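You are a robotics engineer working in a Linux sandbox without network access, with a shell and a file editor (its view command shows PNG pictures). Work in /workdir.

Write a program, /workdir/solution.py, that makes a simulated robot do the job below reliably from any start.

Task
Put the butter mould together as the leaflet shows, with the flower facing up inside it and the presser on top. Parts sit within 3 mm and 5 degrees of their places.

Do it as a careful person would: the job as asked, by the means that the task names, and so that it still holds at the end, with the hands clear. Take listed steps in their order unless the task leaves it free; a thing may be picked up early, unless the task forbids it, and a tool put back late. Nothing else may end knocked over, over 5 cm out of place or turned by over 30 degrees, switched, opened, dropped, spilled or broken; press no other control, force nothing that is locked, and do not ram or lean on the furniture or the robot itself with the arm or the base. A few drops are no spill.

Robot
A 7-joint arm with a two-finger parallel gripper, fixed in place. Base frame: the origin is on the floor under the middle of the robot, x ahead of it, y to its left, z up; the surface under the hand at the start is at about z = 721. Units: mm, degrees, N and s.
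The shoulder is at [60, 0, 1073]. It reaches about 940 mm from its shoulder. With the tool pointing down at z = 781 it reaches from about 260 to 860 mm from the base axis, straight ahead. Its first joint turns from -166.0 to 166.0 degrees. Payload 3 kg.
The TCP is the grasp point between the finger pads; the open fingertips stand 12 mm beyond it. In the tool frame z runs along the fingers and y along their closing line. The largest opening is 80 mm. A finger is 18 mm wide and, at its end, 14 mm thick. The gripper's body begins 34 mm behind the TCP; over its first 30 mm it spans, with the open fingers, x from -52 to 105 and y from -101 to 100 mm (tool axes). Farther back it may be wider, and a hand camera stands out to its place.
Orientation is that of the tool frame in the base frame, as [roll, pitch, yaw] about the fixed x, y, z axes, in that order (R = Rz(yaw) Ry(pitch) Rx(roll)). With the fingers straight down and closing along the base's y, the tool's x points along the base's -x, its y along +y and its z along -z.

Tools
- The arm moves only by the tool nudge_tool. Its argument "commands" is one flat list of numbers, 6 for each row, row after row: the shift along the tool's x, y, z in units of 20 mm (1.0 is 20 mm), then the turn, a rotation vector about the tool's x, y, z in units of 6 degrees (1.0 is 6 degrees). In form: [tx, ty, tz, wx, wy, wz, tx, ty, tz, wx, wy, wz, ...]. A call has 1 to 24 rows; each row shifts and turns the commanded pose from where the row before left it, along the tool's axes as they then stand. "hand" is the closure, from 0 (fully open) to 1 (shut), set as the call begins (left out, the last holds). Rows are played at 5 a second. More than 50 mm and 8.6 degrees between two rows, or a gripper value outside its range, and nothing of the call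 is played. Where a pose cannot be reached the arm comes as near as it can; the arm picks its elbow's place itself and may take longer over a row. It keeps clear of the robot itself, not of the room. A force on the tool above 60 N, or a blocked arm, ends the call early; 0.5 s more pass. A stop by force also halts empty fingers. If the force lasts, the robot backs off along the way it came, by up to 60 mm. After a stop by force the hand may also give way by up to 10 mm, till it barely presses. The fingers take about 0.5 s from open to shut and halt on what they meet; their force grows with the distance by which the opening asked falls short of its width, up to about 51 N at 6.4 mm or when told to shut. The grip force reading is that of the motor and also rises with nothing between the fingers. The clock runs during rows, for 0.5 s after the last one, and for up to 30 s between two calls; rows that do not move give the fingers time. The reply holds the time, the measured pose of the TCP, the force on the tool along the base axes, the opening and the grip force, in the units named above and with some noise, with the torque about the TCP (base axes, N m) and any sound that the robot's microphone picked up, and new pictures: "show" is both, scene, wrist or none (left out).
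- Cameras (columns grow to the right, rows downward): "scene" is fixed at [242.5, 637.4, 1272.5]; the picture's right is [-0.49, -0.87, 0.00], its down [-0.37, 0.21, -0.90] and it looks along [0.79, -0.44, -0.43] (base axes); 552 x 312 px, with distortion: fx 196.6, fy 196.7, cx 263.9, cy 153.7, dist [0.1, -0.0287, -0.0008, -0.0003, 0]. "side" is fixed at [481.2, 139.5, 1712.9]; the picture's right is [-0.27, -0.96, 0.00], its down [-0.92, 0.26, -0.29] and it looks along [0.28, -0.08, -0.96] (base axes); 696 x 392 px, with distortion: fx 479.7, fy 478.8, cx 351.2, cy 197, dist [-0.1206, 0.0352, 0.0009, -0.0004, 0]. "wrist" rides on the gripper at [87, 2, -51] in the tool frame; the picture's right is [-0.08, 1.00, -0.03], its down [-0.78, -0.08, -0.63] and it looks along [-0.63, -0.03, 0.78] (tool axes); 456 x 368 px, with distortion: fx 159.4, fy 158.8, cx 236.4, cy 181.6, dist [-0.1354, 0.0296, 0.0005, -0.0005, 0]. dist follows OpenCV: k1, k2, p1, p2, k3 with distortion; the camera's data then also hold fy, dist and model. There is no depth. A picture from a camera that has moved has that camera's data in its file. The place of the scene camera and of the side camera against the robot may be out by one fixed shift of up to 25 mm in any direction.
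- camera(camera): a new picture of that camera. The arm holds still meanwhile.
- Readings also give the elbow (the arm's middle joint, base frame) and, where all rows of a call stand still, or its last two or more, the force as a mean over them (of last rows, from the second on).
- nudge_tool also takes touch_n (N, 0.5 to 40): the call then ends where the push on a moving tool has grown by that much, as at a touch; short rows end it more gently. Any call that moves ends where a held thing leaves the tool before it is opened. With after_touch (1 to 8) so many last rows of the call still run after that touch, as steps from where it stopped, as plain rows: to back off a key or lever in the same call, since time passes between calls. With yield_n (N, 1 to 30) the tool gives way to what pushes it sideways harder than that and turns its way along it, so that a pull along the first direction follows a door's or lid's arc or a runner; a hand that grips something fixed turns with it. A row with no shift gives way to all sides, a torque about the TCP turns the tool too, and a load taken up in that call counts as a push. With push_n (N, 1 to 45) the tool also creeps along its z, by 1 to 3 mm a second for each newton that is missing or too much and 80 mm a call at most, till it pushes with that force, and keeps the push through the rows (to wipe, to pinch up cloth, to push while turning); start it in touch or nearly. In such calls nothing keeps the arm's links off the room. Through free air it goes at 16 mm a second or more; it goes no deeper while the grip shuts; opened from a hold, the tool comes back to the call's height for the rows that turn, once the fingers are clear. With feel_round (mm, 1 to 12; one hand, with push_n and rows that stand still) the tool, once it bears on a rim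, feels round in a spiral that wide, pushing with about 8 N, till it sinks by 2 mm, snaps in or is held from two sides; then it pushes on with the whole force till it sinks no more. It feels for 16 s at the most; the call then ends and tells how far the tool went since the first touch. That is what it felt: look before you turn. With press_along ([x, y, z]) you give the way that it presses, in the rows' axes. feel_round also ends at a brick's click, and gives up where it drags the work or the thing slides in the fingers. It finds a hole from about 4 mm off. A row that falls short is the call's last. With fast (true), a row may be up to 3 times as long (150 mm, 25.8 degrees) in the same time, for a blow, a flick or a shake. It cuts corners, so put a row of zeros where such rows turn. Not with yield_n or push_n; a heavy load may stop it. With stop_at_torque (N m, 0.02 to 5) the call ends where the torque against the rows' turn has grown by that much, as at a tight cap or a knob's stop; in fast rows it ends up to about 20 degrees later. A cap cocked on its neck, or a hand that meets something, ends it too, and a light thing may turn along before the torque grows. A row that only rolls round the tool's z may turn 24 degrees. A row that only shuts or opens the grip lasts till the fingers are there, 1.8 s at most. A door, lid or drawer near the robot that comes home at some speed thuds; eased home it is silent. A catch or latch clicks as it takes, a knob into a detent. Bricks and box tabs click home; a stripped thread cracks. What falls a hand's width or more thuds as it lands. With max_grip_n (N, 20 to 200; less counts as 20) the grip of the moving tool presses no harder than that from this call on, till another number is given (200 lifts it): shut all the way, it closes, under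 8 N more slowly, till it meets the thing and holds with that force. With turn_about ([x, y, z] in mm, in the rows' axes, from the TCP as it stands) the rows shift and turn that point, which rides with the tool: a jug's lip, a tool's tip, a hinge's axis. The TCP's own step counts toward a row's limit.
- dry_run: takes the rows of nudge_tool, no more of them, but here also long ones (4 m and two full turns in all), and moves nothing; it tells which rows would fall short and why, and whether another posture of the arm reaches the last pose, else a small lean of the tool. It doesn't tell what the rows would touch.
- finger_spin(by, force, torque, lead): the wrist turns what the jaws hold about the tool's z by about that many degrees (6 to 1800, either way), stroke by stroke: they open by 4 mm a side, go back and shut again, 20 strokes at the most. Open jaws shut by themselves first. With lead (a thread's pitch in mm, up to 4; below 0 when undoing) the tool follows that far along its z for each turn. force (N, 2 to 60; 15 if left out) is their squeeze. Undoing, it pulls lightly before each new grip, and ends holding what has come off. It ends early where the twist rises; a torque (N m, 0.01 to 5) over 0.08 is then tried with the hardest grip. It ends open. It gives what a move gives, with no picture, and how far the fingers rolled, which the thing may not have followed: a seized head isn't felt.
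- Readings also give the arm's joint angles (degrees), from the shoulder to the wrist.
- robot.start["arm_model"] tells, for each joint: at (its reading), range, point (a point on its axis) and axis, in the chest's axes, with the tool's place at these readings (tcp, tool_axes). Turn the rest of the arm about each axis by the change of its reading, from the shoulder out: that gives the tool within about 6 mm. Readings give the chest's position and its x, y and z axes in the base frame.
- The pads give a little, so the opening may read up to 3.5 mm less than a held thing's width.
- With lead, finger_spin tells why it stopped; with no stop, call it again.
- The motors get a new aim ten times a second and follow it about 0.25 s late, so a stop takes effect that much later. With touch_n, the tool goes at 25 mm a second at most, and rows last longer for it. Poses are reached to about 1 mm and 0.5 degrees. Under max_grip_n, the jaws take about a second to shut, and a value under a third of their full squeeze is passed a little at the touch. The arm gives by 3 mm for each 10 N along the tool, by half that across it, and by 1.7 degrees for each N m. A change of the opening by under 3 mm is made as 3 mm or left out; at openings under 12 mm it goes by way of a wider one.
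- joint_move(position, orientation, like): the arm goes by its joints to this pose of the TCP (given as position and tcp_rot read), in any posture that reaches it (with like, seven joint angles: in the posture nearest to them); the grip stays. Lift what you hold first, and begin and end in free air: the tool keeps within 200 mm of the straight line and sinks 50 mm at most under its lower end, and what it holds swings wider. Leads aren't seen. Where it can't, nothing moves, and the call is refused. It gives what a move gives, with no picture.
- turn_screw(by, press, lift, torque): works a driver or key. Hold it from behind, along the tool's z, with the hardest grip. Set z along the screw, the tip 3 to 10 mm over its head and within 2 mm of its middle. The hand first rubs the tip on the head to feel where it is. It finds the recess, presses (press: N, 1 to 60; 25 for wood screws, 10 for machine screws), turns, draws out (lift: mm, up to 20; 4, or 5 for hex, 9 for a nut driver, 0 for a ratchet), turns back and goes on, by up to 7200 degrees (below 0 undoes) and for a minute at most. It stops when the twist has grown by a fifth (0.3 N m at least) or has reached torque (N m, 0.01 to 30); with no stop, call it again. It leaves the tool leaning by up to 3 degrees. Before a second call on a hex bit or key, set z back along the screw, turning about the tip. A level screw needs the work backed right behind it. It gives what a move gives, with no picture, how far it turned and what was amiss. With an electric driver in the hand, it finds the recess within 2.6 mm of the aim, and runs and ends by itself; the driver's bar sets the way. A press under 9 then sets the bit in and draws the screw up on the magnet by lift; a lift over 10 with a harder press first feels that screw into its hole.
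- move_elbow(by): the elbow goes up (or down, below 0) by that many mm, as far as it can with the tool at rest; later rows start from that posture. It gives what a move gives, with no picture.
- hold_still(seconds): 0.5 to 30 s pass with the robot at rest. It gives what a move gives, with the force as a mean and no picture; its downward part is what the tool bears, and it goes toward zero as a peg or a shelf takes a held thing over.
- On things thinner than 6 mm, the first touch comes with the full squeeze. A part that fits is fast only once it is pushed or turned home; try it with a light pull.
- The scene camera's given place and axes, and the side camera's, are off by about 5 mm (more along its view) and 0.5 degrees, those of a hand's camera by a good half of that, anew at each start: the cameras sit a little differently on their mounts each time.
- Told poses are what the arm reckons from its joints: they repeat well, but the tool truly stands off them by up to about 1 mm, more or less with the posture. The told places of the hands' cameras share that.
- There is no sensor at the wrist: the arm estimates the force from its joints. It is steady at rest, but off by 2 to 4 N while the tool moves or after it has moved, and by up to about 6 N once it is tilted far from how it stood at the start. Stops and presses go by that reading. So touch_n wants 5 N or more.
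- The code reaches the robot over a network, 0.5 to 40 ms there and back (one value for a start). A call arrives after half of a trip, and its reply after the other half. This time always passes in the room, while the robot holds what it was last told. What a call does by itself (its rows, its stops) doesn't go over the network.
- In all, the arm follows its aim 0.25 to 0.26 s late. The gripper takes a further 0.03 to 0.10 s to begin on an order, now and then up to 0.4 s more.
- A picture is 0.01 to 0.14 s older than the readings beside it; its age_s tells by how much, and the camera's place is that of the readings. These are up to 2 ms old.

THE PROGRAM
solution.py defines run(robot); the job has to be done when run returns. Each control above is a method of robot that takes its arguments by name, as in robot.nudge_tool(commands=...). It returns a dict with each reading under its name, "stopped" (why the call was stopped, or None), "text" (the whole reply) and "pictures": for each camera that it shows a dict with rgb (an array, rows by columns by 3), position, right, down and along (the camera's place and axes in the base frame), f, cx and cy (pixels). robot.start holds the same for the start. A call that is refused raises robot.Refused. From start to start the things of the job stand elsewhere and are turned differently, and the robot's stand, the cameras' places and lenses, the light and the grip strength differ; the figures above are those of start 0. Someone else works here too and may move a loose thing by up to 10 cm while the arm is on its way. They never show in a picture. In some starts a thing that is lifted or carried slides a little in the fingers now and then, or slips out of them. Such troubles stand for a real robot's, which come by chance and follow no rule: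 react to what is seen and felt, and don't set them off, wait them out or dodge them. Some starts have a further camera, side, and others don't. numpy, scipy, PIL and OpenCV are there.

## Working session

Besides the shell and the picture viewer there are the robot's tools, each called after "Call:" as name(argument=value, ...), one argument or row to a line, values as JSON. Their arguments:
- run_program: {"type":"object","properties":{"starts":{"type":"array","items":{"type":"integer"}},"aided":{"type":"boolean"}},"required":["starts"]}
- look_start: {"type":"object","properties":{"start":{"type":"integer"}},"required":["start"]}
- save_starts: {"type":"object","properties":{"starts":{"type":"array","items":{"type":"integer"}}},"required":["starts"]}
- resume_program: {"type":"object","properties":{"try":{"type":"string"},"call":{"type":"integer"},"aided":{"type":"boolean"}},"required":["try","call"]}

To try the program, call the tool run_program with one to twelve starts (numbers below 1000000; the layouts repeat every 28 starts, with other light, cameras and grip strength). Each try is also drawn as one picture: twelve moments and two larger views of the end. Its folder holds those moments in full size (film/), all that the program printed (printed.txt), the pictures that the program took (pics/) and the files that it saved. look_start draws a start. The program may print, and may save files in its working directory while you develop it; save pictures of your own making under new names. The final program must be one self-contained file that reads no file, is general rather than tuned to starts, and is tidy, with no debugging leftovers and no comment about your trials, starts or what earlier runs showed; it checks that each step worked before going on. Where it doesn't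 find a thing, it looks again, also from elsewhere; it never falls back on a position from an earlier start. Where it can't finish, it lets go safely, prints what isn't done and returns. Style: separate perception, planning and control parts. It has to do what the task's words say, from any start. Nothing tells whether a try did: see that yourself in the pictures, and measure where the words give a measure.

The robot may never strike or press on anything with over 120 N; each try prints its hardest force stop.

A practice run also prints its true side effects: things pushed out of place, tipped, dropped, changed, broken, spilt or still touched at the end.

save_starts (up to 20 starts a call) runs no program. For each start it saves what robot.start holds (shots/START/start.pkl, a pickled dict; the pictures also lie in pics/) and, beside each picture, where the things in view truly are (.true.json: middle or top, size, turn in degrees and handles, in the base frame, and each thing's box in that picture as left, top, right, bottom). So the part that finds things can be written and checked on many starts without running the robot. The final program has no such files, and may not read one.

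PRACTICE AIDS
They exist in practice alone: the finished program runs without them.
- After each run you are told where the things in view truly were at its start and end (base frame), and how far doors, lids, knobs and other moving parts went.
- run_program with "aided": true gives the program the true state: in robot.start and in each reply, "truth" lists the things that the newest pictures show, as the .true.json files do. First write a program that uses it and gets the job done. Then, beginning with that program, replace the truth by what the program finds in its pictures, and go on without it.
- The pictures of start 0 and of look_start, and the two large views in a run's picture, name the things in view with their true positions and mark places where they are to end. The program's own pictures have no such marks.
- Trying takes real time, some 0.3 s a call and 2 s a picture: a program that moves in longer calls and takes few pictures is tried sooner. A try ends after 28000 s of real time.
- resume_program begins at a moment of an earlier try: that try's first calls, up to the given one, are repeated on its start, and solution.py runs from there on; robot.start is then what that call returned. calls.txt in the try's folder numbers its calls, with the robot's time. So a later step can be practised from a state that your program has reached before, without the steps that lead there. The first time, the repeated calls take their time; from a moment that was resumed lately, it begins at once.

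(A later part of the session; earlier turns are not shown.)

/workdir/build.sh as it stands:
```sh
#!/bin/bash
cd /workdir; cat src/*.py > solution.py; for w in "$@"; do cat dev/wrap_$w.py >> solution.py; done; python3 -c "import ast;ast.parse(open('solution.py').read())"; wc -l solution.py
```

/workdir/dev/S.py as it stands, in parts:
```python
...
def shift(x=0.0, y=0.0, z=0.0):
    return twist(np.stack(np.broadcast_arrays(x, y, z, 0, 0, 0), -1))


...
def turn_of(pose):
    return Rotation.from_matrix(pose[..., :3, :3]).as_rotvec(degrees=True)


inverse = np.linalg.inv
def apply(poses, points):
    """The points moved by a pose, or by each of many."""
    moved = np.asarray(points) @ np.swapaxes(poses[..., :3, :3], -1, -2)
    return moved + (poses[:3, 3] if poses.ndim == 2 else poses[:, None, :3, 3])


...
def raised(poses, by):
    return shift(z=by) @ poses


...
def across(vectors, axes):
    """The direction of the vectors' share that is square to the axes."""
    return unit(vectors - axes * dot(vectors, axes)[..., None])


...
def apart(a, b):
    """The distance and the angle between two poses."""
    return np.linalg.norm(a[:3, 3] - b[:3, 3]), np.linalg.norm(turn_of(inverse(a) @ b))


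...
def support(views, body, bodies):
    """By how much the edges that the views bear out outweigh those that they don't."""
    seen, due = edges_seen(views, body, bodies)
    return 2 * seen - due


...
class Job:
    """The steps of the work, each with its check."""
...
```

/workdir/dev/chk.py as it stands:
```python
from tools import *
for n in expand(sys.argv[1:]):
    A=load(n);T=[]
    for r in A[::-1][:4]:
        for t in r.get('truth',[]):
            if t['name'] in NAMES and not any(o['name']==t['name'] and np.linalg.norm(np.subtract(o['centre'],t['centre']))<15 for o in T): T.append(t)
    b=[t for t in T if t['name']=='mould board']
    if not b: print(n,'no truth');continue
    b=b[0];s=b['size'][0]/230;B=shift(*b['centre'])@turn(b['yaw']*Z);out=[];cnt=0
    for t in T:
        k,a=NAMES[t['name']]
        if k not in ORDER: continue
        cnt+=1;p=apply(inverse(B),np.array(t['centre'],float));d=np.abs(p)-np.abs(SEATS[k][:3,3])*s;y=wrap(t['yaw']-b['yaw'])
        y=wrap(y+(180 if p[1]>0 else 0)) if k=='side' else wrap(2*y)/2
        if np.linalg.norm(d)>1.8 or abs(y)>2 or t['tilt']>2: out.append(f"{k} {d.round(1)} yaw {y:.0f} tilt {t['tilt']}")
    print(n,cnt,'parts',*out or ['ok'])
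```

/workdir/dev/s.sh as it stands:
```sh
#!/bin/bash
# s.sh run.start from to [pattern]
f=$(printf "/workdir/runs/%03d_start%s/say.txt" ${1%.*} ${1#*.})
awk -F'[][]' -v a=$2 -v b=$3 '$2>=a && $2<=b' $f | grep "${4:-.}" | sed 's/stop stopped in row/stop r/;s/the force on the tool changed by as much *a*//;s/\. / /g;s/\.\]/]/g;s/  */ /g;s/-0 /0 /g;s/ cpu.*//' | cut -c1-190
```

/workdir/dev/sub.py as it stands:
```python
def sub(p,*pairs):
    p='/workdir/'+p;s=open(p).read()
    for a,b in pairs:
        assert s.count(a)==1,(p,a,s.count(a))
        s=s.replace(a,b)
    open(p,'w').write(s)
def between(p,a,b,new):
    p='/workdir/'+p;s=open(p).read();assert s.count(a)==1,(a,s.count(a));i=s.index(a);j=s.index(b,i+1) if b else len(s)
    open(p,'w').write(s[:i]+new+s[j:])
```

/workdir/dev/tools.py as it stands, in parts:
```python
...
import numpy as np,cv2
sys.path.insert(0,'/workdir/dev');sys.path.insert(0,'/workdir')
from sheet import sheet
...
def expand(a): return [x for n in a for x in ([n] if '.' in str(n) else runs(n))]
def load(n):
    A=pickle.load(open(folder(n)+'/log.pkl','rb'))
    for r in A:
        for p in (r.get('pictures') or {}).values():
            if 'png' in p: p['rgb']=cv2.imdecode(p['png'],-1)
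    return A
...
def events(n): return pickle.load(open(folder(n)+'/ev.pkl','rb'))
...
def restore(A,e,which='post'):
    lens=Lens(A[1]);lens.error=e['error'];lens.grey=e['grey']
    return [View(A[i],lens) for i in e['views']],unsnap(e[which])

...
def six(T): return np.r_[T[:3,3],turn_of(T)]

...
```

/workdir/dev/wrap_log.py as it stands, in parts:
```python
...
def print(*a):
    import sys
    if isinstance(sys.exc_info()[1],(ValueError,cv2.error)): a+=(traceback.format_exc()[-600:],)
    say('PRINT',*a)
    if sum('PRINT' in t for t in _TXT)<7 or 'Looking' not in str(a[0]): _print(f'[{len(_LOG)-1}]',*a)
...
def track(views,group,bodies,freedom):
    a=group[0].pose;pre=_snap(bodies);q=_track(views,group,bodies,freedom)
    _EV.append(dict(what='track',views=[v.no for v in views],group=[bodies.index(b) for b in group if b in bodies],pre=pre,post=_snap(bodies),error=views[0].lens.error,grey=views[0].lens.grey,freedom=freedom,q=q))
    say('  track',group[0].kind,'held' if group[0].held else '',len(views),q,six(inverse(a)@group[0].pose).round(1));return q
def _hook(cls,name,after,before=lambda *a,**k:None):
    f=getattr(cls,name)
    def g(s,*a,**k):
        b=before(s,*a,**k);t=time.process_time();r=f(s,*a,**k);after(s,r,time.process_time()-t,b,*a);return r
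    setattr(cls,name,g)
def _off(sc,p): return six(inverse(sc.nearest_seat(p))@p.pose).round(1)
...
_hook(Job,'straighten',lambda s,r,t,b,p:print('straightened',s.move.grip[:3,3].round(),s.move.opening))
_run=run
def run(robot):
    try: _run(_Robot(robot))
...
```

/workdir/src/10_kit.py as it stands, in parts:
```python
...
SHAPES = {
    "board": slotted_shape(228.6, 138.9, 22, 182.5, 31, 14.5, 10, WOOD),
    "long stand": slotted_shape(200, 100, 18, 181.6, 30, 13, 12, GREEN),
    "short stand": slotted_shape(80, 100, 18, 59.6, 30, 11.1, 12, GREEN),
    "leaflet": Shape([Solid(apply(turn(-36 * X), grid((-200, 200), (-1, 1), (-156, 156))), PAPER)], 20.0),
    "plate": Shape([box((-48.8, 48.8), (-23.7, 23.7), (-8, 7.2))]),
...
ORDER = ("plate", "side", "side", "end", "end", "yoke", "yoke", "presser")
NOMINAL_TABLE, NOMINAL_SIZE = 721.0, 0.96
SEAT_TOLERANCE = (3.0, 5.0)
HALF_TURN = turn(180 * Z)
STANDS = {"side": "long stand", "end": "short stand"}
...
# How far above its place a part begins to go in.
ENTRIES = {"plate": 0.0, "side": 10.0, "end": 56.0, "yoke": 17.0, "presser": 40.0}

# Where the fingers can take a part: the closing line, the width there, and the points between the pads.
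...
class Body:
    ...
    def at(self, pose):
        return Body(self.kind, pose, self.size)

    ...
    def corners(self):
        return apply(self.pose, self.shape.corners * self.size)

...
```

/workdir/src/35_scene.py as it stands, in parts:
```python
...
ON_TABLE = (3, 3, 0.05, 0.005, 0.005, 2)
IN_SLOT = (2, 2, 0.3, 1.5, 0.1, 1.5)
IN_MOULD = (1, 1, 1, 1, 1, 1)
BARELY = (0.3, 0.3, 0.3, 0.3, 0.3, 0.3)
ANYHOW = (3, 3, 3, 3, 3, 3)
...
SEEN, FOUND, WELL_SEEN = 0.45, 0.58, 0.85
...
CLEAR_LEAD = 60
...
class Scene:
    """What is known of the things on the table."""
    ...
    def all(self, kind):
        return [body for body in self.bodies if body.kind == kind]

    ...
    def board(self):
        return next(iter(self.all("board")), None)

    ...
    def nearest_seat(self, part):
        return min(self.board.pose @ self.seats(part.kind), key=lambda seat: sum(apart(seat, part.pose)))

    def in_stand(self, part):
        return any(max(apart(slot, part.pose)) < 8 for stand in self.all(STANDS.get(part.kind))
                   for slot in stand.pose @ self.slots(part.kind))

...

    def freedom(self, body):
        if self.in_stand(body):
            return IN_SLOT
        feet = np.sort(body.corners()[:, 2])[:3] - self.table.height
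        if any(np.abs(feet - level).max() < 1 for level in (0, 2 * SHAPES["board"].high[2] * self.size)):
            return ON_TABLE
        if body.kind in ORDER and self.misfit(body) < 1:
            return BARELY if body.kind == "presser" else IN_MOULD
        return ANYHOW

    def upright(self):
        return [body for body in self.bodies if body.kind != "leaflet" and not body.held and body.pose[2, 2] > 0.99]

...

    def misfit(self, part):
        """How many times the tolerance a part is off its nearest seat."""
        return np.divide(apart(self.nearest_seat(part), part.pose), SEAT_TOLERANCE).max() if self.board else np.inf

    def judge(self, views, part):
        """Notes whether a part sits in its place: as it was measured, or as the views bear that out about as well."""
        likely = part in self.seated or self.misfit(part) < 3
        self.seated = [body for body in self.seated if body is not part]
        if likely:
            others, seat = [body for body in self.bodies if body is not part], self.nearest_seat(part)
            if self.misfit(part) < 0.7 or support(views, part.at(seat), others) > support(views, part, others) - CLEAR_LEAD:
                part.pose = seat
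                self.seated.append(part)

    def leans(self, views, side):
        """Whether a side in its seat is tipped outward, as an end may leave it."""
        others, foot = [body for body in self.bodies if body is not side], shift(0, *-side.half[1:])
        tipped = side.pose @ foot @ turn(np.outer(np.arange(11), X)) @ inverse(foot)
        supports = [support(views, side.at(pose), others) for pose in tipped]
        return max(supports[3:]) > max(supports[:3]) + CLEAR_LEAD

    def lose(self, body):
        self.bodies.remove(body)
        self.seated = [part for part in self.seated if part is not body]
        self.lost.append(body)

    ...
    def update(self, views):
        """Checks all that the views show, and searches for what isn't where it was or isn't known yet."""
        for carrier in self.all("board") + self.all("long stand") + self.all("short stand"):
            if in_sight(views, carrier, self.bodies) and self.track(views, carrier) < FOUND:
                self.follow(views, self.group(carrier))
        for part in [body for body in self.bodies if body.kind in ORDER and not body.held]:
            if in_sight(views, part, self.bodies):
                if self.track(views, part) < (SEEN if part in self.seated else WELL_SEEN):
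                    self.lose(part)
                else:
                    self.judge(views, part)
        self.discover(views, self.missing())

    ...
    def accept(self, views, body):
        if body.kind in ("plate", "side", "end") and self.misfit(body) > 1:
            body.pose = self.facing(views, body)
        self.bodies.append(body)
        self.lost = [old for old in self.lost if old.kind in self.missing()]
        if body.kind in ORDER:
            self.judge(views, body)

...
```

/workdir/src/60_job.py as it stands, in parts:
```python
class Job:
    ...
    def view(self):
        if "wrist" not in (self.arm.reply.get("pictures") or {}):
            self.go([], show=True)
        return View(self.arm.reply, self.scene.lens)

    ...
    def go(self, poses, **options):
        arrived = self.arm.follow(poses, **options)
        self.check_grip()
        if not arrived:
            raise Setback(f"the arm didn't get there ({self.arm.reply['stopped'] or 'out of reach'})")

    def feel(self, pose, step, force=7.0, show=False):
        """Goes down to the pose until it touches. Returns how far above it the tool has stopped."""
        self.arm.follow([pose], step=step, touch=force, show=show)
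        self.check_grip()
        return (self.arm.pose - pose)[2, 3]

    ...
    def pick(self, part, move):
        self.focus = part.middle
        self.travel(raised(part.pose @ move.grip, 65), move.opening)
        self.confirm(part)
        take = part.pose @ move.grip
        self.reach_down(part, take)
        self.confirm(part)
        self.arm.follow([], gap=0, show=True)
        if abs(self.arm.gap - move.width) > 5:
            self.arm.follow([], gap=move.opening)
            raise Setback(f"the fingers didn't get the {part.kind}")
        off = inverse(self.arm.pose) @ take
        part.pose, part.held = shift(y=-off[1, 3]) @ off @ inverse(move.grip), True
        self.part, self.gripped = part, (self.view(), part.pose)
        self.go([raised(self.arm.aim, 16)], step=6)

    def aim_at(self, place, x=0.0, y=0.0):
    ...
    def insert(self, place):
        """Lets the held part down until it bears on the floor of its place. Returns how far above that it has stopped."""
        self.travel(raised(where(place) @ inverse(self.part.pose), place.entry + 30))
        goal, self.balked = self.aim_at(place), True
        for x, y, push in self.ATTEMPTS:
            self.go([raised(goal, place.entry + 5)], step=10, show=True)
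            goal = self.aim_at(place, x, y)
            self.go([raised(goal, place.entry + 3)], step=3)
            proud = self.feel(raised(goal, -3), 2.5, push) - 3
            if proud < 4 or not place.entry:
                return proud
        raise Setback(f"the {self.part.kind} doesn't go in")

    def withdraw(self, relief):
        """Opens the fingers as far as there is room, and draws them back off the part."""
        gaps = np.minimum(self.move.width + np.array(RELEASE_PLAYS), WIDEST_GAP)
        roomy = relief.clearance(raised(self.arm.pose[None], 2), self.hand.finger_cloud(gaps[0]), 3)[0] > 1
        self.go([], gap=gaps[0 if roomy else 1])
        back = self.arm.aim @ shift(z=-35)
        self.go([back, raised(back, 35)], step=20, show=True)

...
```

```bash
cd /workdir/dev && cat > /tmp/e.py <<'E'
import sys; sys.path.insert(0,'/workdir/dev')
from sub import *
sub('src/10_kit.py',('SEAT_TOLERANCE = (3.0, 5.0)\n',''),
('''ENTRIES = {"plate": 0.0, "side": 10.0, "end": 56.0, "yoke": 17.0, "presser": 40.0}
''','''ENTRIES = {"plate": 0.0, "side": 26.0, "end": 56.0, "yoke": 17.0, "presser": 40.0}
# How far off its place a part may seem to be: sideways, in height and in angle. Once they are
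# down, all parts but the plate are kept in place sideways by the slots, grooves and notches.
PLATE_TOLERANCE, GUIDED_TOLERANCE = (2.1, 2.1, 3.5), (4.5, 2.5, 4.0)
'''))
between('src/35_scene.py','    def freedom(','    def upright(','''    def freedom(self, body):
        if self.in_stand(body):
            return IN_SLOT
        if body.kind in ORDER[1:] and self.misfit(body) < 1.2:
            return BARELY if body.kind == "presser" else IN_MOULD
        feet = np.sort(body.corners()[:, 2])[:3] - self.table.height
        flat = any(np.abs(feet - level).max() < 1 for level in (0, 2 * SHAPES["board"].high[2] * self.size))
        return ON_TABLE if flat else ANYHOW

''')
between('src/35_scene.py','    def misfit(','    def leans(','''    def misfit(self, part):
        """How many times the tolerance a part is off its nearest seat."""
        if not self.board:
            return np.inf
        off = inverse(self.nearest_seat(part)) @ part.pose
        errors = np.hypot(*off[:2, 3]), abs(off[2, 3]), np.linalg.norm(turn_of(off))
        return np.divide(errors, PLATE_TOLERANCE if part.kind == "plate" else GUIDED_TOLERANCE).max()

    def unseat(self, part):
        self.seated = [body for body in self.seated if body is not part]

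    def judge(self, views, part):
        """Notes whether a part sits in its place: as it was measured, or as the views bear that out about as well."""
        likely = part in self.seated or self.misfit(part) < 3
        self.unseat(part)
        if likely:
            others, seat = [body for body in self.bodies if body is not part], self.nearest_seat(part)
            fits = self.misfit(part) < 1 or support(views, part.at(seat), others) > support(views, part, others) - CLEAR_LEAD
            if fits and all(apart(body.pose, seat)[0] > 10 for body in self.seated):
                part.pose = seat
                self.seated.append(part)

''')
sub('src/35_scene.py',
('''        self.seated = [part for part in self.seated if part is not body]
''','''        self.unseat(body)
'''),
('(SEEN if part in self.seated else WELL_SEEN)','(FOUND if part in self.seated else WELL_SEEN)'),
('and self.misfit(body) > 1:','and self.misfit(body) > 1.2:'))
sub('src/60_job.py',
('''        self.part, self.gripped = part, (self.view(), part.pose)
''','''        self.part, self.gripped = part, (self.view(), part.pose)
        self.scene.unseat(part)
'''),
('''            if proud < 4 or not place.entry:
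''','''            if self.part.kind == "end" and place.anchor is self.scene.board and 10 < proud < 20:
                proud = self.pass_plate(goal, proud)
            if proud < 4 or not place.entry:
'''),
('''    def withdraw(self, relief):
''','''    def pass_plate(self, goal, proud):
        """Eases an end outward off the plate's rim, and then nudges the plate home with it. Returns as insert does."""
        outward = across(apply(goal, self.part.middle) - self.scene.board.middle, Z)
        for beside in shift(*np.outer(outward, (1.3, 2.6))) @ goal:
            self.go([raised(beside, proud + 2)], step=1)
            proud = self.feel(raised(beside, -3), 2.5) - 3
            if proud < 4:
                self.go([raised(beside, proud + 0.5), raised(goal, proud + 0.5)], step=1)
                break
        return proud

    def withdraw(self, relief):
'''))
sub('dev/wrap_log.py',("_run=run\n","""_hook(Job,'pass_plate',lambda s,r,t,b,g,p:print('pass_plate',round(p,1),round(r,1)))
_hook(Scene,'judge',lambda s,r,t,b,V,p:b[0] and p not in s.seated and print('UNSEATED',p.kind,b[1]),lambda s,V,p:(p in s.seated,s.board and _off(s,p)))
_hook(Scene,'lose',lambda s,r,t,b,p:b and print('LOST SEATED',p.kind),lambda s,p:p in s.seated)
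_run=run
"""))
E
python3 /tmp/e.py; cat > st2.py <<'E'
from tools import *
import collections
R=collections.defaultdict(list)
for n in expand(sys.argv[1:]):
    A,E=load(n),events(n)
    for e in E:
        if e['what']=='track' and e['group'] and e['pre'][e['group'][0]][0]=='end':
            V,B=restore(A,e,'pre');sc=Scene(V[0].lens);sc.bodies=B;p=B[e['group'][0]]
            if sc.board and not p.held and max(apart(sc.nearest_seat(p),p.pose))<0.3:
                sc.table.height=sc.board.corners()[:,2].min();sc.seated=[p];q=sc.track(V,p);o=six(inverse(sc.nearest_seat(p))@p.pose);m=sc.misfit(p);sc.judge(V,p)
                R[min(len(V),2)].append(np.r_[o,m,q])
                if m>0.9 or q<0.65: print(n,e['views'],o,round(m,2),round(q,2),p in sc.seated)
for k,a in R.items():
    a=np.array(a);print(k,len(a),a.mean(0),np.quantile(abs(a),.95,axis=0))
E
(timeout 560 python3 st2.py 15 16 19 >/tmp/a.txt & timeout 560 python3 st2.py 17 13 12 >/tmp/b.txt; wait); cat /tmp/a.txt /tmp/b.txt
```

```text
15.33 [86] [ 0.06 -0.62 -0.58 -3.63  0.23  0.81] 0.93 0.8 True
15.33 [129, 130, 131, 132] [-0.77 -0.26 -2.69  0.5  -2.85  0.43] 1.08 0.87 True
15.36 [75] [-2.32  0.23 -2.76 -0.31 -1.28 -1.38] 1.11 0.84 True
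15.39 [111, 112, 113, 114] [ 1.19  2.65 -1.38  4.96  2.21 -1.42] 1.4 0.93 True
15.43 [128, 129, 130, 131] [-1.17 -2.57 -2.23 -4.33 -0.63 -0.71] 1.11 0.85 True
15.44 [112, 113, 114, 115] [-2.84 -1.31 -3.89 -1.8   1.93  0.22] 1.56 0.83 False
16.45 [62] [-0.5   1.3  -0.25  3.14 -1.48 -2.66] 1.09 0.85 True
16.46 [116, 117, 118, 119] [-0.97  0.57 -0.84 -1.21 -3.11  1.77] 0.94 0.83 True
16.49 [81, 82, 83, 84] [ 0.57  1.62 -3.8   3.36  0.76  0.59] 1.52 0.86 True
16.49 [208, 209, 210, 211] [-0.14 -2.66  3.39 -2.46 -0.07  0.54] 1.36 0.88 True
16.50 [112, 113, 114, 115] [-1.9  -1.68 -0.2  -5.74 -0.58  0.58] 1.45 0.87 True
16.50 [129, 130, 131, 132] [-1.41  2.29 -1.66  4.78 -1.89  0.02] 1.28 0.91 True
16.52 [59] [ 1.2  -0.7  -3.23 -0.59 -1.38  1.27] 1.29 0.77 True
16.52 [111, 112, 113, 114] [-0.6  -0.33  1.88 -3.7   1.89 -0.6 ] 1.05 0.87 True
16.52 [111, 112, 113, 114] [-0.14  0.03 -1.68  1.1   3.48 -2.88] 1.16 0.87 True
16.53 [119, 120, 121, 122] [-1.46 -2.11 -1.42 -4.07 -1.64 -0.39] 1.1 0.88 True
1 52 [-0.07  0.01 -0.47 -0.07 -0.07 -0.19  0.33  0.81] [1.33 0.91 2.2  2.62 2.19 1.49 1.   0.9 ]
2 69 [-0.22  0.   -0.68 -0.01 -0.11 -0.02  0.5   0.85] [1.91 2.46 2.51 4.22 2.76 1.34 1.38 0.91]
17.54 [175, 176, 177, 178] [ 0.53 -0.97  0.58 -0.89  3.94  0.74] 1.03 0.45 True
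17.55 [112, 113, 114, 115] [ 3.67 -2.21 -1.72  0.58  1.12 -1.7 ] 0.95 0.9 True
17.55 [193, 194, 195, 196] [ 2.26  2.97  1.44  3.17 -2.9   0.94] 1.1 0.89 True
17.57 [97] [-0.92  1.14 -1.18  1.32  3.54 -1.47] 1.01 0.82 True
17.59 [76] [ 1.96  0.38 -2.62  0.87  0.33 -1.49] 1.05 0.84 True
17.59 [170, 171, 172, 173] [-2.58  1.45 -2.38  0.51 -1.04  1.56] 0.95 0.81 True
1 20 [-0.06  0.02 -0.5   0.27  0.19 -0.22  0.29  0.84] [1.95 0.94 1.25 1.67 0.62 1.5  1.02 0.88]
2 49 [-0.07  0.15 -0.38  0.25 -0.05 -0.02  0.34  0.84] [2.83 2.06 1.5  2.76 2.6  1.47 0.95 0.91]
```

```bash
cd /workdir/dev && cat > /tmp/e.py <<'E'
import sys; sys.path.insert(0,'/workdir/dev')
from sub import *
sub('src/35_scene.py',('return BARELY if body.kind == "presser" else IN_MOULD','return BARELY if body.kind in ("end", "presser") else IN_MOULD'))
E
python3 /tmp/e.py; sed -i 's/m>0.9 or/m>0.7 or/' st2.py; (timeout 560 python3 st2.py 15 16 19 >/tmp/a.txt & timeout 560 python3 st2.py 17 13 12 >/tmp/b.txt; wait); cat /tmp/a.txt /tmp/b.txt; cd ..; ./build.sh log
```

```text
15.30 [155, 156, 157, 158] [ 0.02 -0.09  0.    0.05  0.01 -0.  ] 0.02 0.64 True
1 52 [-0.08 -0.   -0.07  0.05 -0.1   0.02  0.08  0.8 ] [0.95 0.44 1.13 0.99 0.82 0.47 0.48 0.86]
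2 69 [-0.15  0.14 -0.25  0.01 -0.02 -0.04  0.16  0.83] [1.54 0.82 1.13 1.01 1.2  0.79 0.47 0.89]
17.54 [175, 176, 177, 178] [ 0.   -0.01 -0.04  0.01  0.01  0.  ] 0.02 0.43 True
1 20 [ 0.07 -0.05 -0.14 -0.02 -0.03  0.    0.1   0.83] [0.23 0.24 1.3  0.4  1.43 0.2  0.52 0.88]
2 49 [-0.17  0.16 -0.2   0.03 -0.05 -0.02  0.16  0.83] [1.69 1.29 0.98 0.99 1.14 0.6  0.53 0.9 ]
1939 solution.py
```

Call:
run_program(
  starts=[102,112,113,114,115,116,117,118],
  aided=true,
)

```text
start 102: the program ran to its end; ended at 278 s after 114 calls; force stops 0; side effects: none; picture: runs/020_start102/film.png
truly, at the start (base frame, mm): mould board middle [603.0, 190.0, 732.0], turned 165.0 degrees; mould side middle [735.0, 349.0, 758.0], turned -173.0 degrees; mould end middle [792.0, -27.0, 753.0], turned 89.0 degrees; mould yoke middle [574.0, 35.0, 741.0], turned -108.0 degrees; mould side middle [728.0, 405.0, 758.0], turned 7.0 degrees; mould end middle [791.0, -83.0, 753.0], turned 89.0 degrees; mould yoke middle [709.0, -203.0, 741.0], turned 137.0 degrees; flower plate middle [826.0, 188.0, 729.0], turned -177.0 degrees; butter presser middle [782.0, 104.0, 760.0], turned 140.0 degrees
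truly, at the end (base frame, mm): mould board middle [603.0, 190.0, 732.0], turned 165.0 degrees; mould side middle [610.0, 218.0, 764.0], turned 165.0 degrees; mould end middle [653.0, 177.0, 768.0], turned 165.0 degrees; mould yoke middle [670.0, 172.0, 788.0], turned 165.0 degrees; mould side middle [595.0, 162.0, 764.0], turned -15.0 degrees; mould end middle [553.0, 204.0, 768.0], turned 165.0 degrees; mould yoke middle [534.0, 208.0, 788.0], turned 165.0 degrees; flower plate middle [603.0, 190.0, 749.0], turned -15.0 degrees; butter presser middle [602.0, 190.0, 796.0], turned 165.0 degrees; short drying stand middle [792.0, -54.0, 730.0], turned -91.0 degrees; long drying stand middle [732.0, 377.0, 730.0], turned 7.0 degrees; butter mould leaflet middle [989.0, 90.0, 861.0], turned -96.0 degrees
calls 115 cpu 44

start 112: the program ran to its end; ended at 315 s after 122 calls; force stops 0; side effects: none; picture: runs/020_start112/film.png
truly, at the start (base frame, mm): mould board middle [689.0, 40.0, 731.0], turned -72.0 degrees; mould side middle [745.0, 293.0, 758.0], turned 145.0 degrees; mould end middle [833.0, -127.0, 753.0], turned 82.0 degrees; mould yoke middle [574.0, -147.0, 741.0], turned -100.0 degrees; mould side middle [777.0, 339.0, 758.0], turned -35.0 degrees; mould end middle [825.0, -183.0, 753.0], turned 82.0 degrees; mould yoke middle [731.0, -134.0, 741.0], turned 157.0 degrees; flower plate middle [813.0, 147.0, 728.0], turned 172.0 degrees; butter presser middle [888.0, 10.0, 759.0], turned 82.0 degrees
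truly, at the end (base frame, mm): mould board middle [690.0, 41.0, 731.0], turned -72.0 degrees; mould side middle [718.0, 50.0, 763.0], turned 108.0 degrees; mould end middle [706.0, -8.0, 768.0], turned 108.0 degrees; mould yoke middle [668.0, 108.0, 788.0], turned -72.0 degrees; mould side middle [662.0, 32.0, 763.0], turned -72.0 degrees; mould end middle [674.0, 90.0, 768.0], turned -72.0 degrees; mould yoke middle [712.0, -26.0, 788.0], turned 108.0 degrees; flower plate middle [690.0, 40.0, 749.0], turned -72.0 degrees; butter presser middle [689.0, 41.0, 795.0], turned -72.0 degrees; short drying stand middle [829.0, -155.0, 729.0], turned -98.0 degrees; long drying stand middle [761.0, 316.0, 729.0], turned -35.0 degrees; butter mould leaflet middle [1042.0, 40.0, 850.0], turned -87.0 degrees
[99] Looking again: the presser is not where it was.
calls 123 cpu 52

start 113: the program ran to its end; ended at 288 s after 115 calls; force stops 0; side effects: none; picture: runs/020_start113/film.png
truly, at the start (base frame, mm): mould board middle [673.0, 125.0, 722.0], turned -104.0 degrees; mould side middle [726.0, 275.0, 748.0], turned 163.0 degrees; mould end middle [698.0, -113.0, 743.0], turned 104.0 degrees; mould yoke middle [733.0, -261.0, 731.0], turned 100.0 degrees; mould side middle [743.0, 329.0, 748.0], turned -17.0 degrees; mould end middle [711.0, -168.0, 743.0], turned 104.0 degrees; mould yoke middle [531.0, -57.0, 731.0], turned -21.0 degrees; flower plate middle [531.0, 126.0, 719.0], turned 82.0 degrees; butter presser middle [861.0, 183.0, 750.0], turned 162.0 degrees; long drying stand middle [735.0, 302.0, 720.0], turned -17.0 degrees
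truly, at the end (base frame, mm): mould board middle [673.0, 125.0, 722.0], turned -104.0 degrees; mould side middle [701.0, 118.0, 753.0], turned 76.0 degrees; mould end middle [686.0, 174.0, 758.0], turned -104.0 degrees; mould yoke middle [656.0, 57.0, 778.0], turned 76.0 degrees; mould side middle [645.0, 132.0, 753.0], turned -104.0 degrees; mould end middle [661.0, 75.0, 758.0], turned -104.0 degrees; mould yoke middle [690.0, 193.0, 778.0], turned -104.0 degrees; flower plate middle [673.0, 125.0, 739.0], turned 76.0 degrees; butter presser middle [674.0, 125.0, 785.0], turned -104.0 degrees; long drying stand middle [735.0, 302.0, 720.0], turned -17.0 degrees; short drying stand middle [704.0, -140.0, 720.0], turned -76.0 degrees; butter mould leaflet middle [1036.0, 141.0, 846.0], turned -94.0 degrees
calls 116 cpu 46

start 114: the program ran to its end; ended at 368 s after 145 calls; force stops 0; side effects: none; picture: runs/020_start114/film.png
truly, at the start (base frame, mm): mould board middle [665.0, 140.0, 735.0], turned -80.0 degrees; mould side middle [729.0, 334.0, 761.0], turned -167.0 degrees; mould end middle [835.0, -54.0, 757.0], turned 91.0 degrees; mould yoke middle [827.0, 212.0, 745.0], turned 167.0 degrees; mould side middle [717.0, 388.0, 761.0], turned 13.0 degrees; mould end middle [836.0, -109.0, 757.0], turned 91.0 degrees; mould yoke middle [687.0, -36.0, 745.0], turned -176.0 degrees; flower plate middle [889.0, 164.0, 733.0], turned 111.0 degrees; butter presser middle [820.0, 66.0, 763.0], turned 84.0 degrees
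truly, at the end (base frame, mm): mould board middle [664.0, 141.0, 735.0], turned -80.0 degrees; mould side middle [636.0, 136.0, 767.0], turned -80.0 degrees; mould end middle [656.0, 191.0, 771.0], turned -81.0 degrees; mould yoke middle [653.0, 210.0, 791.0], turned -80.0 degrees; mould side middle [693.0, 146.0, 767.0], turned 100.0 degrees; mould end middle [673.0, 90.0, 771.0], turned -80.0 degrees; mould yoke middle [676.0, 72.0, 791.0], turned 100.0 degrees; flower plate middle [664.0, 141.0, 753.0], turned -81.0 degrees; butter presser middle [665.0, 141.0, 798.0], turned -80.0 degrees; short drying stand middle [836.0, -80.0, 733.0], turned -89.0 degrees; long drying stand middle [723.0, 361.0, 733.0], turned 13.0 degrees; butter mould leaflet middle [1070.0, 77.0, 856.0], turned -87.0 degrees
calls 146 cpu 57

start 115: the program ran to its end; ended at 298 s after 123 calls; force stops 0; side effects: none; picture: runs/020_start115/film.png
truly, at the start (base frame, mm): mould board middle [573.0, 88.0, 738.0], turned -172.0 degrees; mould side middle [655.0, 250.0, 764.0], turned 176.0 degrees; mould end middle [822.0, -75.0, 760.0], turned 125.0 degrees; mould yoke middle [706.0, -38.0, 747.0], turned -79.0 degrees; mould side middle [659.0, 307.0, 764.0], turned -4.0 degrees; mould end middle [855.0, -121.0, 760.0], turned 126.0 degrees; mould yoke middle [498.0, -101.0, 747.0], turned 87.0 degrees; flower plate middle [847.0, 247.0, 735.0], turned 144.0 degrees; butter presser middle [859.0, 84.0, 766.0], turned 175.0 degrees; stoneware butter crock middle [706.0, -416.0, 778.0], turned -74.0 degrees
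truly, at the end (base frame, mm): mould board middle [573.0, 88.0, 738.0], turned -172.0 degrees; mould side middle [569.0, 117.0, 770.0], turned -172.0 degrees; mould end middle [624.0, 95.0, 775.0], turned -172.0 degrees; mould yoke middle [502.0, 79.0, 795.0], turned 8.0 degrees; mould side middle [576.0, 59.0, 770.0], turned 8.0 degrees; mould end middle [520.0, 81.0, 775.0], turned -172.0 degrees; mould yoke middle [643.0, 97.0, 795.0], turned 8.0 degrees; flower plate middle [573.0, 89.0, 756.0], turned 8.0 degrees; butter presser middle [572.0, 88.0, 802.0], turned 8.0 degrees; long drying stand middle [657.0, 280.0, 736.0], turned -4.0 degrees; short drying stand middle [838.0, -98.0, 736.0], turned -54.0 degrees
[81] straightened [ 0.  0. 18.] 41.45116879292443
calls 124 cpu 44

start 116: the program ran to its end; ended at 278 s after 113 calls; force stops 0; side effects: none; picture: runs/020_start116/film.png
truly, at the start (base frame, mm): mould board middle [715.0, 89.0, 722.0], turned -68.0 degrees; mould side middle [649.0, 288.0, 748.0], turned -156.0 degrees; mould end middle [811.0, -78.0, 743.0], turned 95.0 degrees; mould yoke middle [841.0, 246.0, 731.0], turned -108.0 degrees; mould side middle [626.0, 338.0, 748.0], turned 24.0 degrees; mould end middle [816.0, -133.0, 743.0], turned 95.0 degrees; mould yoke middle [543.0, 77.0, 731.0], turned -27.0 degrees; flower plate middle [862.0, 88.0, 719.0], turned 7.0 degrees; butter presser middle [594.0, -184.0, 749.0], turned -60.0 degrees
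truly, at the end (base frame, mm): mould board middle [715.0, 89.0, 722.0], turned -68.0 degrees; mould side middle [741.0, 101.0, 753.0], turned 112.0 degrees; mould end middle [695.0, 137.0, 758.0], turned 112.0 degrees; mould yoke middle [741.0, 25.0, 777.0], turned 112.0 degrees; mould side middle [688.0, 79.0, 753.0], turned -68.0 degrees; mould end middle [734.0, 42.0, 758.0], turned 112.0 degrees; mould yoke middle [689.0, 155.0, 777.0], turned -68.0 degrees; flower plate middle [715.0, 89.0, 739.0], turned 112.0 degrees; butter presser middle [714.0, 90.0, 785.0], turned 112.0 degrees; short drying stand middle [813.0, -104.0, 720.0], turned -86.0 degrees; long drying stand middle [637.0, 313.0, 720.0], turned 24.0 degrees; butter mould leaflet middle [1032.0, 143.0, 854.0], turned -86.0 degrees
calls 114 cpu 45

start 117: the program ran to its end; ended at 282 s after 115 calls; force stops 0; side effects: none; picture: runs/020_start117/film.png
truly, at the start (base frame, mm): mould board middle [559.0, -49.0, 724.0], turned 166.0 degrees; mould side middle [581.0, 167.0, 750.0], turned 180.0 degrees; mould end middle [752.0, -163.0, 746.0], turned 78.0 degrees; mould yoke middle [773.0, 44.0, 733.0], turned -81.0 degrees; mould side middle [581.0, 224.0, 750.0], turned 0.0 degrees; mould end middle [739.0, -218.0, 746.0], turned 78.0 degrees; mould yoke middle [823.0, -173.0, 733.0], turned 8.0 degrees; flower plate middle [778.0, 303.0, 721.0], turned -156.0 degrees; butter presser middle [730.0, -350.0, 752.0], turned -139.0 degrees
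truly, at the end (base frame, mm): mould board middle [561.0, -48.0, 724.0], turned 166.0 degrees; mould side middle [569.0, -20.0, 756.0], turned 166.0 degrees; mould end middle [612.0, -61.0, 761.0], turned 165.0 degrees; mould yoke middle [631.0, -66.0, 781.0], turned -15.0 degrees; mould side middle [553.0, -77.0, 756.0], turned -15.0 degrees; mould end middle [510.0, -35.0, 761.0], turned 165.0 degrees; mould yoke middle [492.0, -30.0, 781.0], turned -15.0 degrees; flower plate middle [561.0, -47.0, 742.0], turned -15.0 degrees; butter presser middle [560.0, -48.0, 789.0], turned 165.0 degrees; short drying stand middle [746.0, -190.0, 722.0], turned -103.0 degrees; long drying stand middle [581.0, 195.0, 722.0], turned 0.0 degrees; butter mould leaflet middle [985.0, -52.0, 838.0], turned -90.0 degrees
calls 116 cpu 44

start 118: the program ran to its end; ended at 316 s after 131 calls; force stops 0; side effects: none; picture: runs/020_start118/film.png
truly, at the start (base frame, mm): mould board middle [555.0, 349.0, 740.0], turned -158.0 degrees; mould side middle [609.0, 541.0, 767.0], turned -137.0 degrees; mould end middle [816.0, 214.0, 762.0], turned 69.0 degrees; mould yoke middle [589.0, 222.0, 749.0], turned -92.0 degrees; mould side middle [569.0, 584.0, 767.0], turned 43.0 degrees; mould end middle [796.0, 159.0, 762.0], turned 69.0 degrees; mould yoke middle [530.0, 156.0, 749.0], turned 84.0 degrees; flower plate middle [827.0, 426.0, 737.0], turned -108.0 degrees; butter presser middle [753.0, 326.0, 769.0], turned 86.0 degrees
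truly, at the end (base frame, mm): mould board middle [555.0, 349.0, 740.0], turned -157.0 degrees; mould side middle [567.0, 321.0, 773.0], turned 23.0 degrees; mould end middle [505.0, 329.0, 778.0], turned 23.0 degrees; mould yoke middle [623.0, 379.0, 799.0], turned -157.0 degrees; mould side middle [543.0, 378.0, 773.0], turned -157.0 degrees; mould end middle [605.0, 371.0, 778.0], turned 23.0 degrees; mould yoke middle [487.0, 321.0, 799.0], turned -157.0 degrees; flower plate middle [556.0, 350.0, 758.0], turned 23.0 degrees; butter presser middle [557.0, 349.0, 806.0], turned 23.0 degrees; long drying stand middle [589.0, 562.0, 738.0], turned 43.0 degrees; short drying stand middle [806.0, 187.0, 738.0], turned -111.0 degrees
calls 132 cpu 48
```

```bash
cd /workdir/dev && python3 chk.py 20; for s in 102 112 113 114 115 116 117 118; do echo $s $(./s.sh 20.$s 0 400 "stop r" | wc -l) $(./s.sh 20.$s 0 400 "MOVE" | wc -l); done
```

```text
20.102 8 parts ok
20.112 8 parts ok
20.113 8 parts ok
20.114 8 parts ok
20.115 8 parts ok
20.116 8 parts ok
20.117 8 parts ok
20.118 8 parts presser [ 1.8  0.8 -0.5] yaw 0 tilt 0
102 0 8
112 0 9
113 0 8
114 0 10
115 0 8
116 0 8
117 0 8
118 0 10
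```

```bash
cd /workdir && cat > dev/wrap_bias.py <<'E'

# ---- development wrapper: puts the plate off its place, and doubts an end once at the last look
PLATE_TOLERANCE=(4,2.1,3.5)
_aim=Job.aim_at
Job.aim_at=lambda s,place,x=0.,y=0.:_aim(s,place,x+(2.3 if s.part.kind=='plate' else 0),y)
_upd=Scene.update;_ONCE=[1]
def _u(s,V):
    _upd(s,V)
    if len(s.seated)==8 and _ONCE: _ONCE.pop();s.unseat(s.all('end')[0]);print('doubt')
Scene.update=_u
E
./build.sh log bias
```

```text
1949 solution.py
```

Call:
run_program(
  starts=[107,119,120,121],
  aided=true,
)

```text
start 107: the program ran to its end; ended at 381 s after 156 calls; force stops 0; side effects: none; picture: runs/021_start107/film.png
truly, at the start (base frame, mm): mould board middle [545.0, 345.0, 730.0], turned 107.0 degrees; mould side middle [556.0, 587.0, 758.0], turned 179.0 degrees; mould end middle [680.0, 154.0, 753.0], turned 55.0 degrees; mould yoke middle [553.0, 94.0, 740.0], turned 179.0 degrees; mould side middle [557.0, 647.0, 758.0], turned -1.0 degrees; mould end middle [646.0, 105.0, 753.0], turned 55.0 degrees; mould yoke middle [430.0, 98.0, 740.0], turned 168.0 degrees; flower plate middle [722.0, 411.0, 727.0], turned -62.0 degrees; butter presser middle [733.0, 230.0, 760.0], turned -116.0 degrees; stoneware butter crock middle [688.0, -183.0, 767.0], turned -47.0 degrees; short drying stand middle [663.0, 129.0, 728.0], turned -125.0 degrees
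truly, at the end (base frame, mm): mould board middle [545.0, 344.0, 730.0], turned 107.0 degrees; mould side middle [575.0, 353.0, 764.0], turned 107.0 degrees; mould end middle [561.0, 291.0, 769.0], turned 107.0 degrees; mould yoke middle [567.0, 273.0, 790.0], turned 106.0 degrees; mould side middle [516.0, 335.0, 764.0], turned -73.0 degrees; mould end middle [530.0, 397.0, 769.0], turned 107.0 degrees; mould yoke middle [524.0, 415.0, 790.0], turned 107.0 degrees; flower plate middle [545.0, 343.0, 749.0], turned -73.0 degrees; butter presser middle [546.0, 343.0, 798.0], turned -73.0 degrees; short drying stand middle [662.0, 129.0, 728.0], turned -125.0 degrees; butter mould leaflet middle [898.0, 468.0, 845.0], turned -81.0 degrees; long drying stand middle [556.0, 616.0, 728.0], turned -1.0 degrees
[114] doubt
[134] Looking again: the fingers didn't get the end.
calls 157 cpu 54

start 119: the program ran to its end; ended at 421 s after 182 calls; force stops 0; side effects: none; picture: runs/021_start119/film.png
truly, at the start (base frame, mm): mould board middle [502.0, 413.0, 734.0], turned -31.0 degrees; mould side middle [419.0, 661.0, 760.0], turned -111.0 degrees; mould end middle [749.0, 447.0, 755.0], turned 115.0 degrees; mould yoke middle [661.0, 171.0, 743.0], turned 153.0 degrees; mould side middle [367.0, 681.0, 760.0], turned 69.0 degrees; mould end middle [772.0, 397.0, 755.0], turned 116.0 degrees; mould yoke middle [464.0, 204.0, 743.0], turned -154.0 degrees; flower plate middle [548.0, 594.0, 731.0], turned -57.0 degrees; butter presser middle [654.0, 511.0, 761.0], turned 55.0 degrees
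truly, at the end (base frame, mm): mould board middle [501.0, 413.0, 734.0], turned -31.0 degrees; mould side middle [486.0, 389.0, 765.0], turned -31.0 degrees; mould end middle [544.0, 386.0, 770.0], turned -31.0 degrees; mould yoke middle [560.0, 377.0, 789.0], turned 149.0 degrees; mould side middle [516.0, 438.0, 765.0], turned 149.0 degrees; mould end middle [457.0, 440.0, 770.0], turned -31.0 degrees; mould yoke middle [442.0, 450.0, 789.0], turned 149.0 degrees; flower plate middle [502.0, 412.0, 751.0], turned -31.0 degrees; butter presser middle [501.0, 414.0, 797.0], turned 149.0 degrees; short drying stand middle [761.0, 421.0, 732.0], turned -65.0 degrees; long drying stand middle [393.0, 671.0, 732.0], turned 69.0 degrees; butter mould leaflet middle [751.0, 705.0, 867.0], turned -52.0 degrees
[117] doubt
calls 183 cpu 57

start 120: the program ran to its end; ended at 428 s after 174 calls; force stops 0; side effects: none; picture: runs/021_start120/film.png
truly, at the start (base frame, mm): mould board middle [474.0, 382.0, 739.0], turned -80.0 degrees; mould side middle [471.0, 626.0, 767.0], turned -138.0 degrees; mould end middle [731.0, 360.0, 762.0], turned 152.0 degrees; mould yoke middle [791.0, 154.0, 749.0], turned -49.0 degrees; mould side middle [432.0, 669.0, 767.0], turned 42.0 degrees; mould end middle [782.0, 332.0, 762.0], turned 152.0 degrees; mould yoke middle [717.0, 201.0, 749.0], turned 110.0 degrees; flower plate middle [627.0, 591.0, 736.0], turned 65.0 degrees; butter presser middle [763.0, 519.0, 769.0], turned 91.0 degrees
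truly, at the end (base frame, mm): mould board middle [474.0, 382.0, 739.0], turned -80.0 degrees; mould side middle [504.0, 387.0, 772.0], turned 100.0 degrees; mould end middle [465.0, 435.0, 777.0], turned -80.0 degrees; mould yoke middle [486.0, 310.0, 798.0], turned 100.0 degrees; mould side middle [444.0, 377.0, 772.0], turned -80.0 degrees; mould end middle [483.0, 329.0, 777.0], turned -80.0 degrees; mould yoke middle [462.0, 455.0, 798.0], turned 100.0 degrees; flower plate middle [474.0, 381.0, 758.0], turned 100.0 degrees; butter presser middle [474.0, 381.0, 806.0], turned 100.0 degrees; short drying stand middle [756.0, 346.0, 737.0], turned -30.0 degrees; long drying stand middle [451.0, 647.0, 737.0], turned 42.0 degrees
[67] straightened [ 0.  0. 19.] 41.74571512711587
[74] Looking again: the end has slipped out of the fingers.
[137] doubt
[153] Looking again: something is in the way to the end.
calls 175 cpu 57

start 121: the program ran to its end; ended at 419 s after 164 calls; force stops 0; side effects: none; picture: runs/021_start121/film.png
truly, at the start (base frame, mm): mould board middle [497.0, 539.0, 738.0], turned 2.0 degrees; mould side middle [400.0, 661.0, 766.0], turned -147.0 degrees; mould end middle [685.0, 494.0, 761.0], turned 115.0 degrees; mould yoke middle [570.0, 325.0, 748.0], turned 173.0 degrees; mould side middle [367.0, 711.0, 766.0], turned 33.0 degrees; mould end middle [710.0, 440.0, 761.0], turned 115.0 degrees; mould yoke middle [799.0, 305.0, 748.0], turned 61.0 degrees; flower plate middle [224.0, 751.0, 735.0], turned -20.0 degrees; butter presser middle [576.0, 208.0, 768.0], turned 40.0 degrees; long drying stand middle [384.0, 686.0, 736.0], turned 33.0 degrees; short drying stand middle [697.0, 467.0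, 736.0], turned -65.0 degrees
truly, at the end (base frame, mm): mould board middle [495.0, 539.0, 738.0], turned 2.0 degrees; mould side middle [496.0, 508.0, 772.0], turned 2.0 degrees; mould end middle [440.0, 537.0, 777.0], turned 2.0 degrees; mould yoke middle [421.0, 537.0, 798.0], turned -178.0 degrees; mould side middle [494.0, 570.0, 772.0], turned -178.0 degrees; mould end middle [550.0, 541.0, 777.0], turned 2.0 degrees; mould yoke middle [570.0, 542.0, 798.0], turned -178.0 degrees; flower plate middle [495.0, 539.0, 757.0], turned -178.0 degrees; butter presser middle [495.0, 539.0, 806.0], turned 2.0 degrees; short drying stand middle [698.0, 467.0, 736.0], turned -65.0 degrees; long drying stand middle [384.0, 686.0, 736.0], turned 33.0 degrees; butter mould leaflet middle [718.0, 809.0, 857.0], turned -49.0 degrees; stoneware butter crock middle [976.0, 433.0, 792.0], turned 8.0 degrees
[102] Looking again: the presser is not where it was.
[124] doubt
[142] Looking again: the fingers didn't get the end.
calls 165 cpu 61
```

```bash
cd /workdir/dev && python3 chk.py 21; for s in 107 119 120 121; do echo $s $(./s.sh 21.$s 0 400 "stop r" | wc -l) $(./s.sh 21.$s 0 400 "MOVE" | awk '{printf "%s%s ", ($2=="NOMOVE"?"no-":""),$3}'); done
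```

```text
21.107 8 parts ok
21.119 8 parts ok
21.120 8 parts ok
21.121 8 parts ok
107 0 plate side side end end yoke yoke presser no-end presser end presser
119 0 plate side side end end yoke yoke presser no-end presser no-end yoke end yoke presser
120 0 plate side side end end end yoke yoke presser no-end presser end presser
121 0 plate side side end end yoke yoke presser presser no-end presser end presser
```

```bash
cd /workdir && ls && ls src dev && cat build.sh && cat dev/wrap_bias.py && grep -n "pass_plate" -n src/*.py
```

```text
build.sh
dev
drop.sh
pics
runs
shots
solution.py
src
start0
tr.py
v
dev:
S.py
b.sh
bias.py
cal.py
cal23.pkl
ch.py
chk.py
col.py
crops.py
det.py
dims.py
dims2.py
dr.py
faces.py
first.py
fl.py
fl2.py
fp.py
fp2.py
geo.py
h2.py
h3.py
held.py
leaf.py
lean.py
lean2.py
lf2.py
lf3.py
lf4.py
lib0.py
mv.py
par.sh
pl.py
pr.py
raw.py
rect.py
rf.py
s.sh
seat.py
sheet.py
show.py
sl2.py
sl3.py
slide.py
st.py
st2.py
sub.py
tilt.py
tone.py
tools.py
wrap_bias.py
wrap_drop.py
wrap_exp.py
wrap_log.py
wrap_truth.py
zoom.py

src:
00_head.py
10_kit.py
20_view.py
30_find.py
35_scene.py
40_plan.py
50_arm.py
60_job.py
#!/bin/bash
cd /workdir; cat src/*.py > solution.py; for w in "$@"; do cat dev/wrap_$w.py >> solution.py; done; python3 -c "import ast;ast.parse(open('solution.py').read())"; wc -l solution.py

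# ---- development wrapper: puts the plate off its place, and doubts an end once at the last look
PLATE_TOLERANCE=(4,2.1,3.5)
_aim=Job.aim_at
Job.aim_at=lambda s,place,x=0.,y=0.:_aim(s,place,x+(2.3 if s.part.kind=='plate' else 0),y)
_upd=Scene.update;_ONCE=[1]
def _u(s,V):
    _upd(s,V)
    if len(s.seated)==8 and _ONCE: _ONCE.pop();s.unseat(s.all('end')[0]);print('doubt')
Scene.update=_u
src/60_job.py:174:                proud = self.pass_plate(goal, proud)
src/60_job.py:179:    def pass_plate(self, goal, proud):
```

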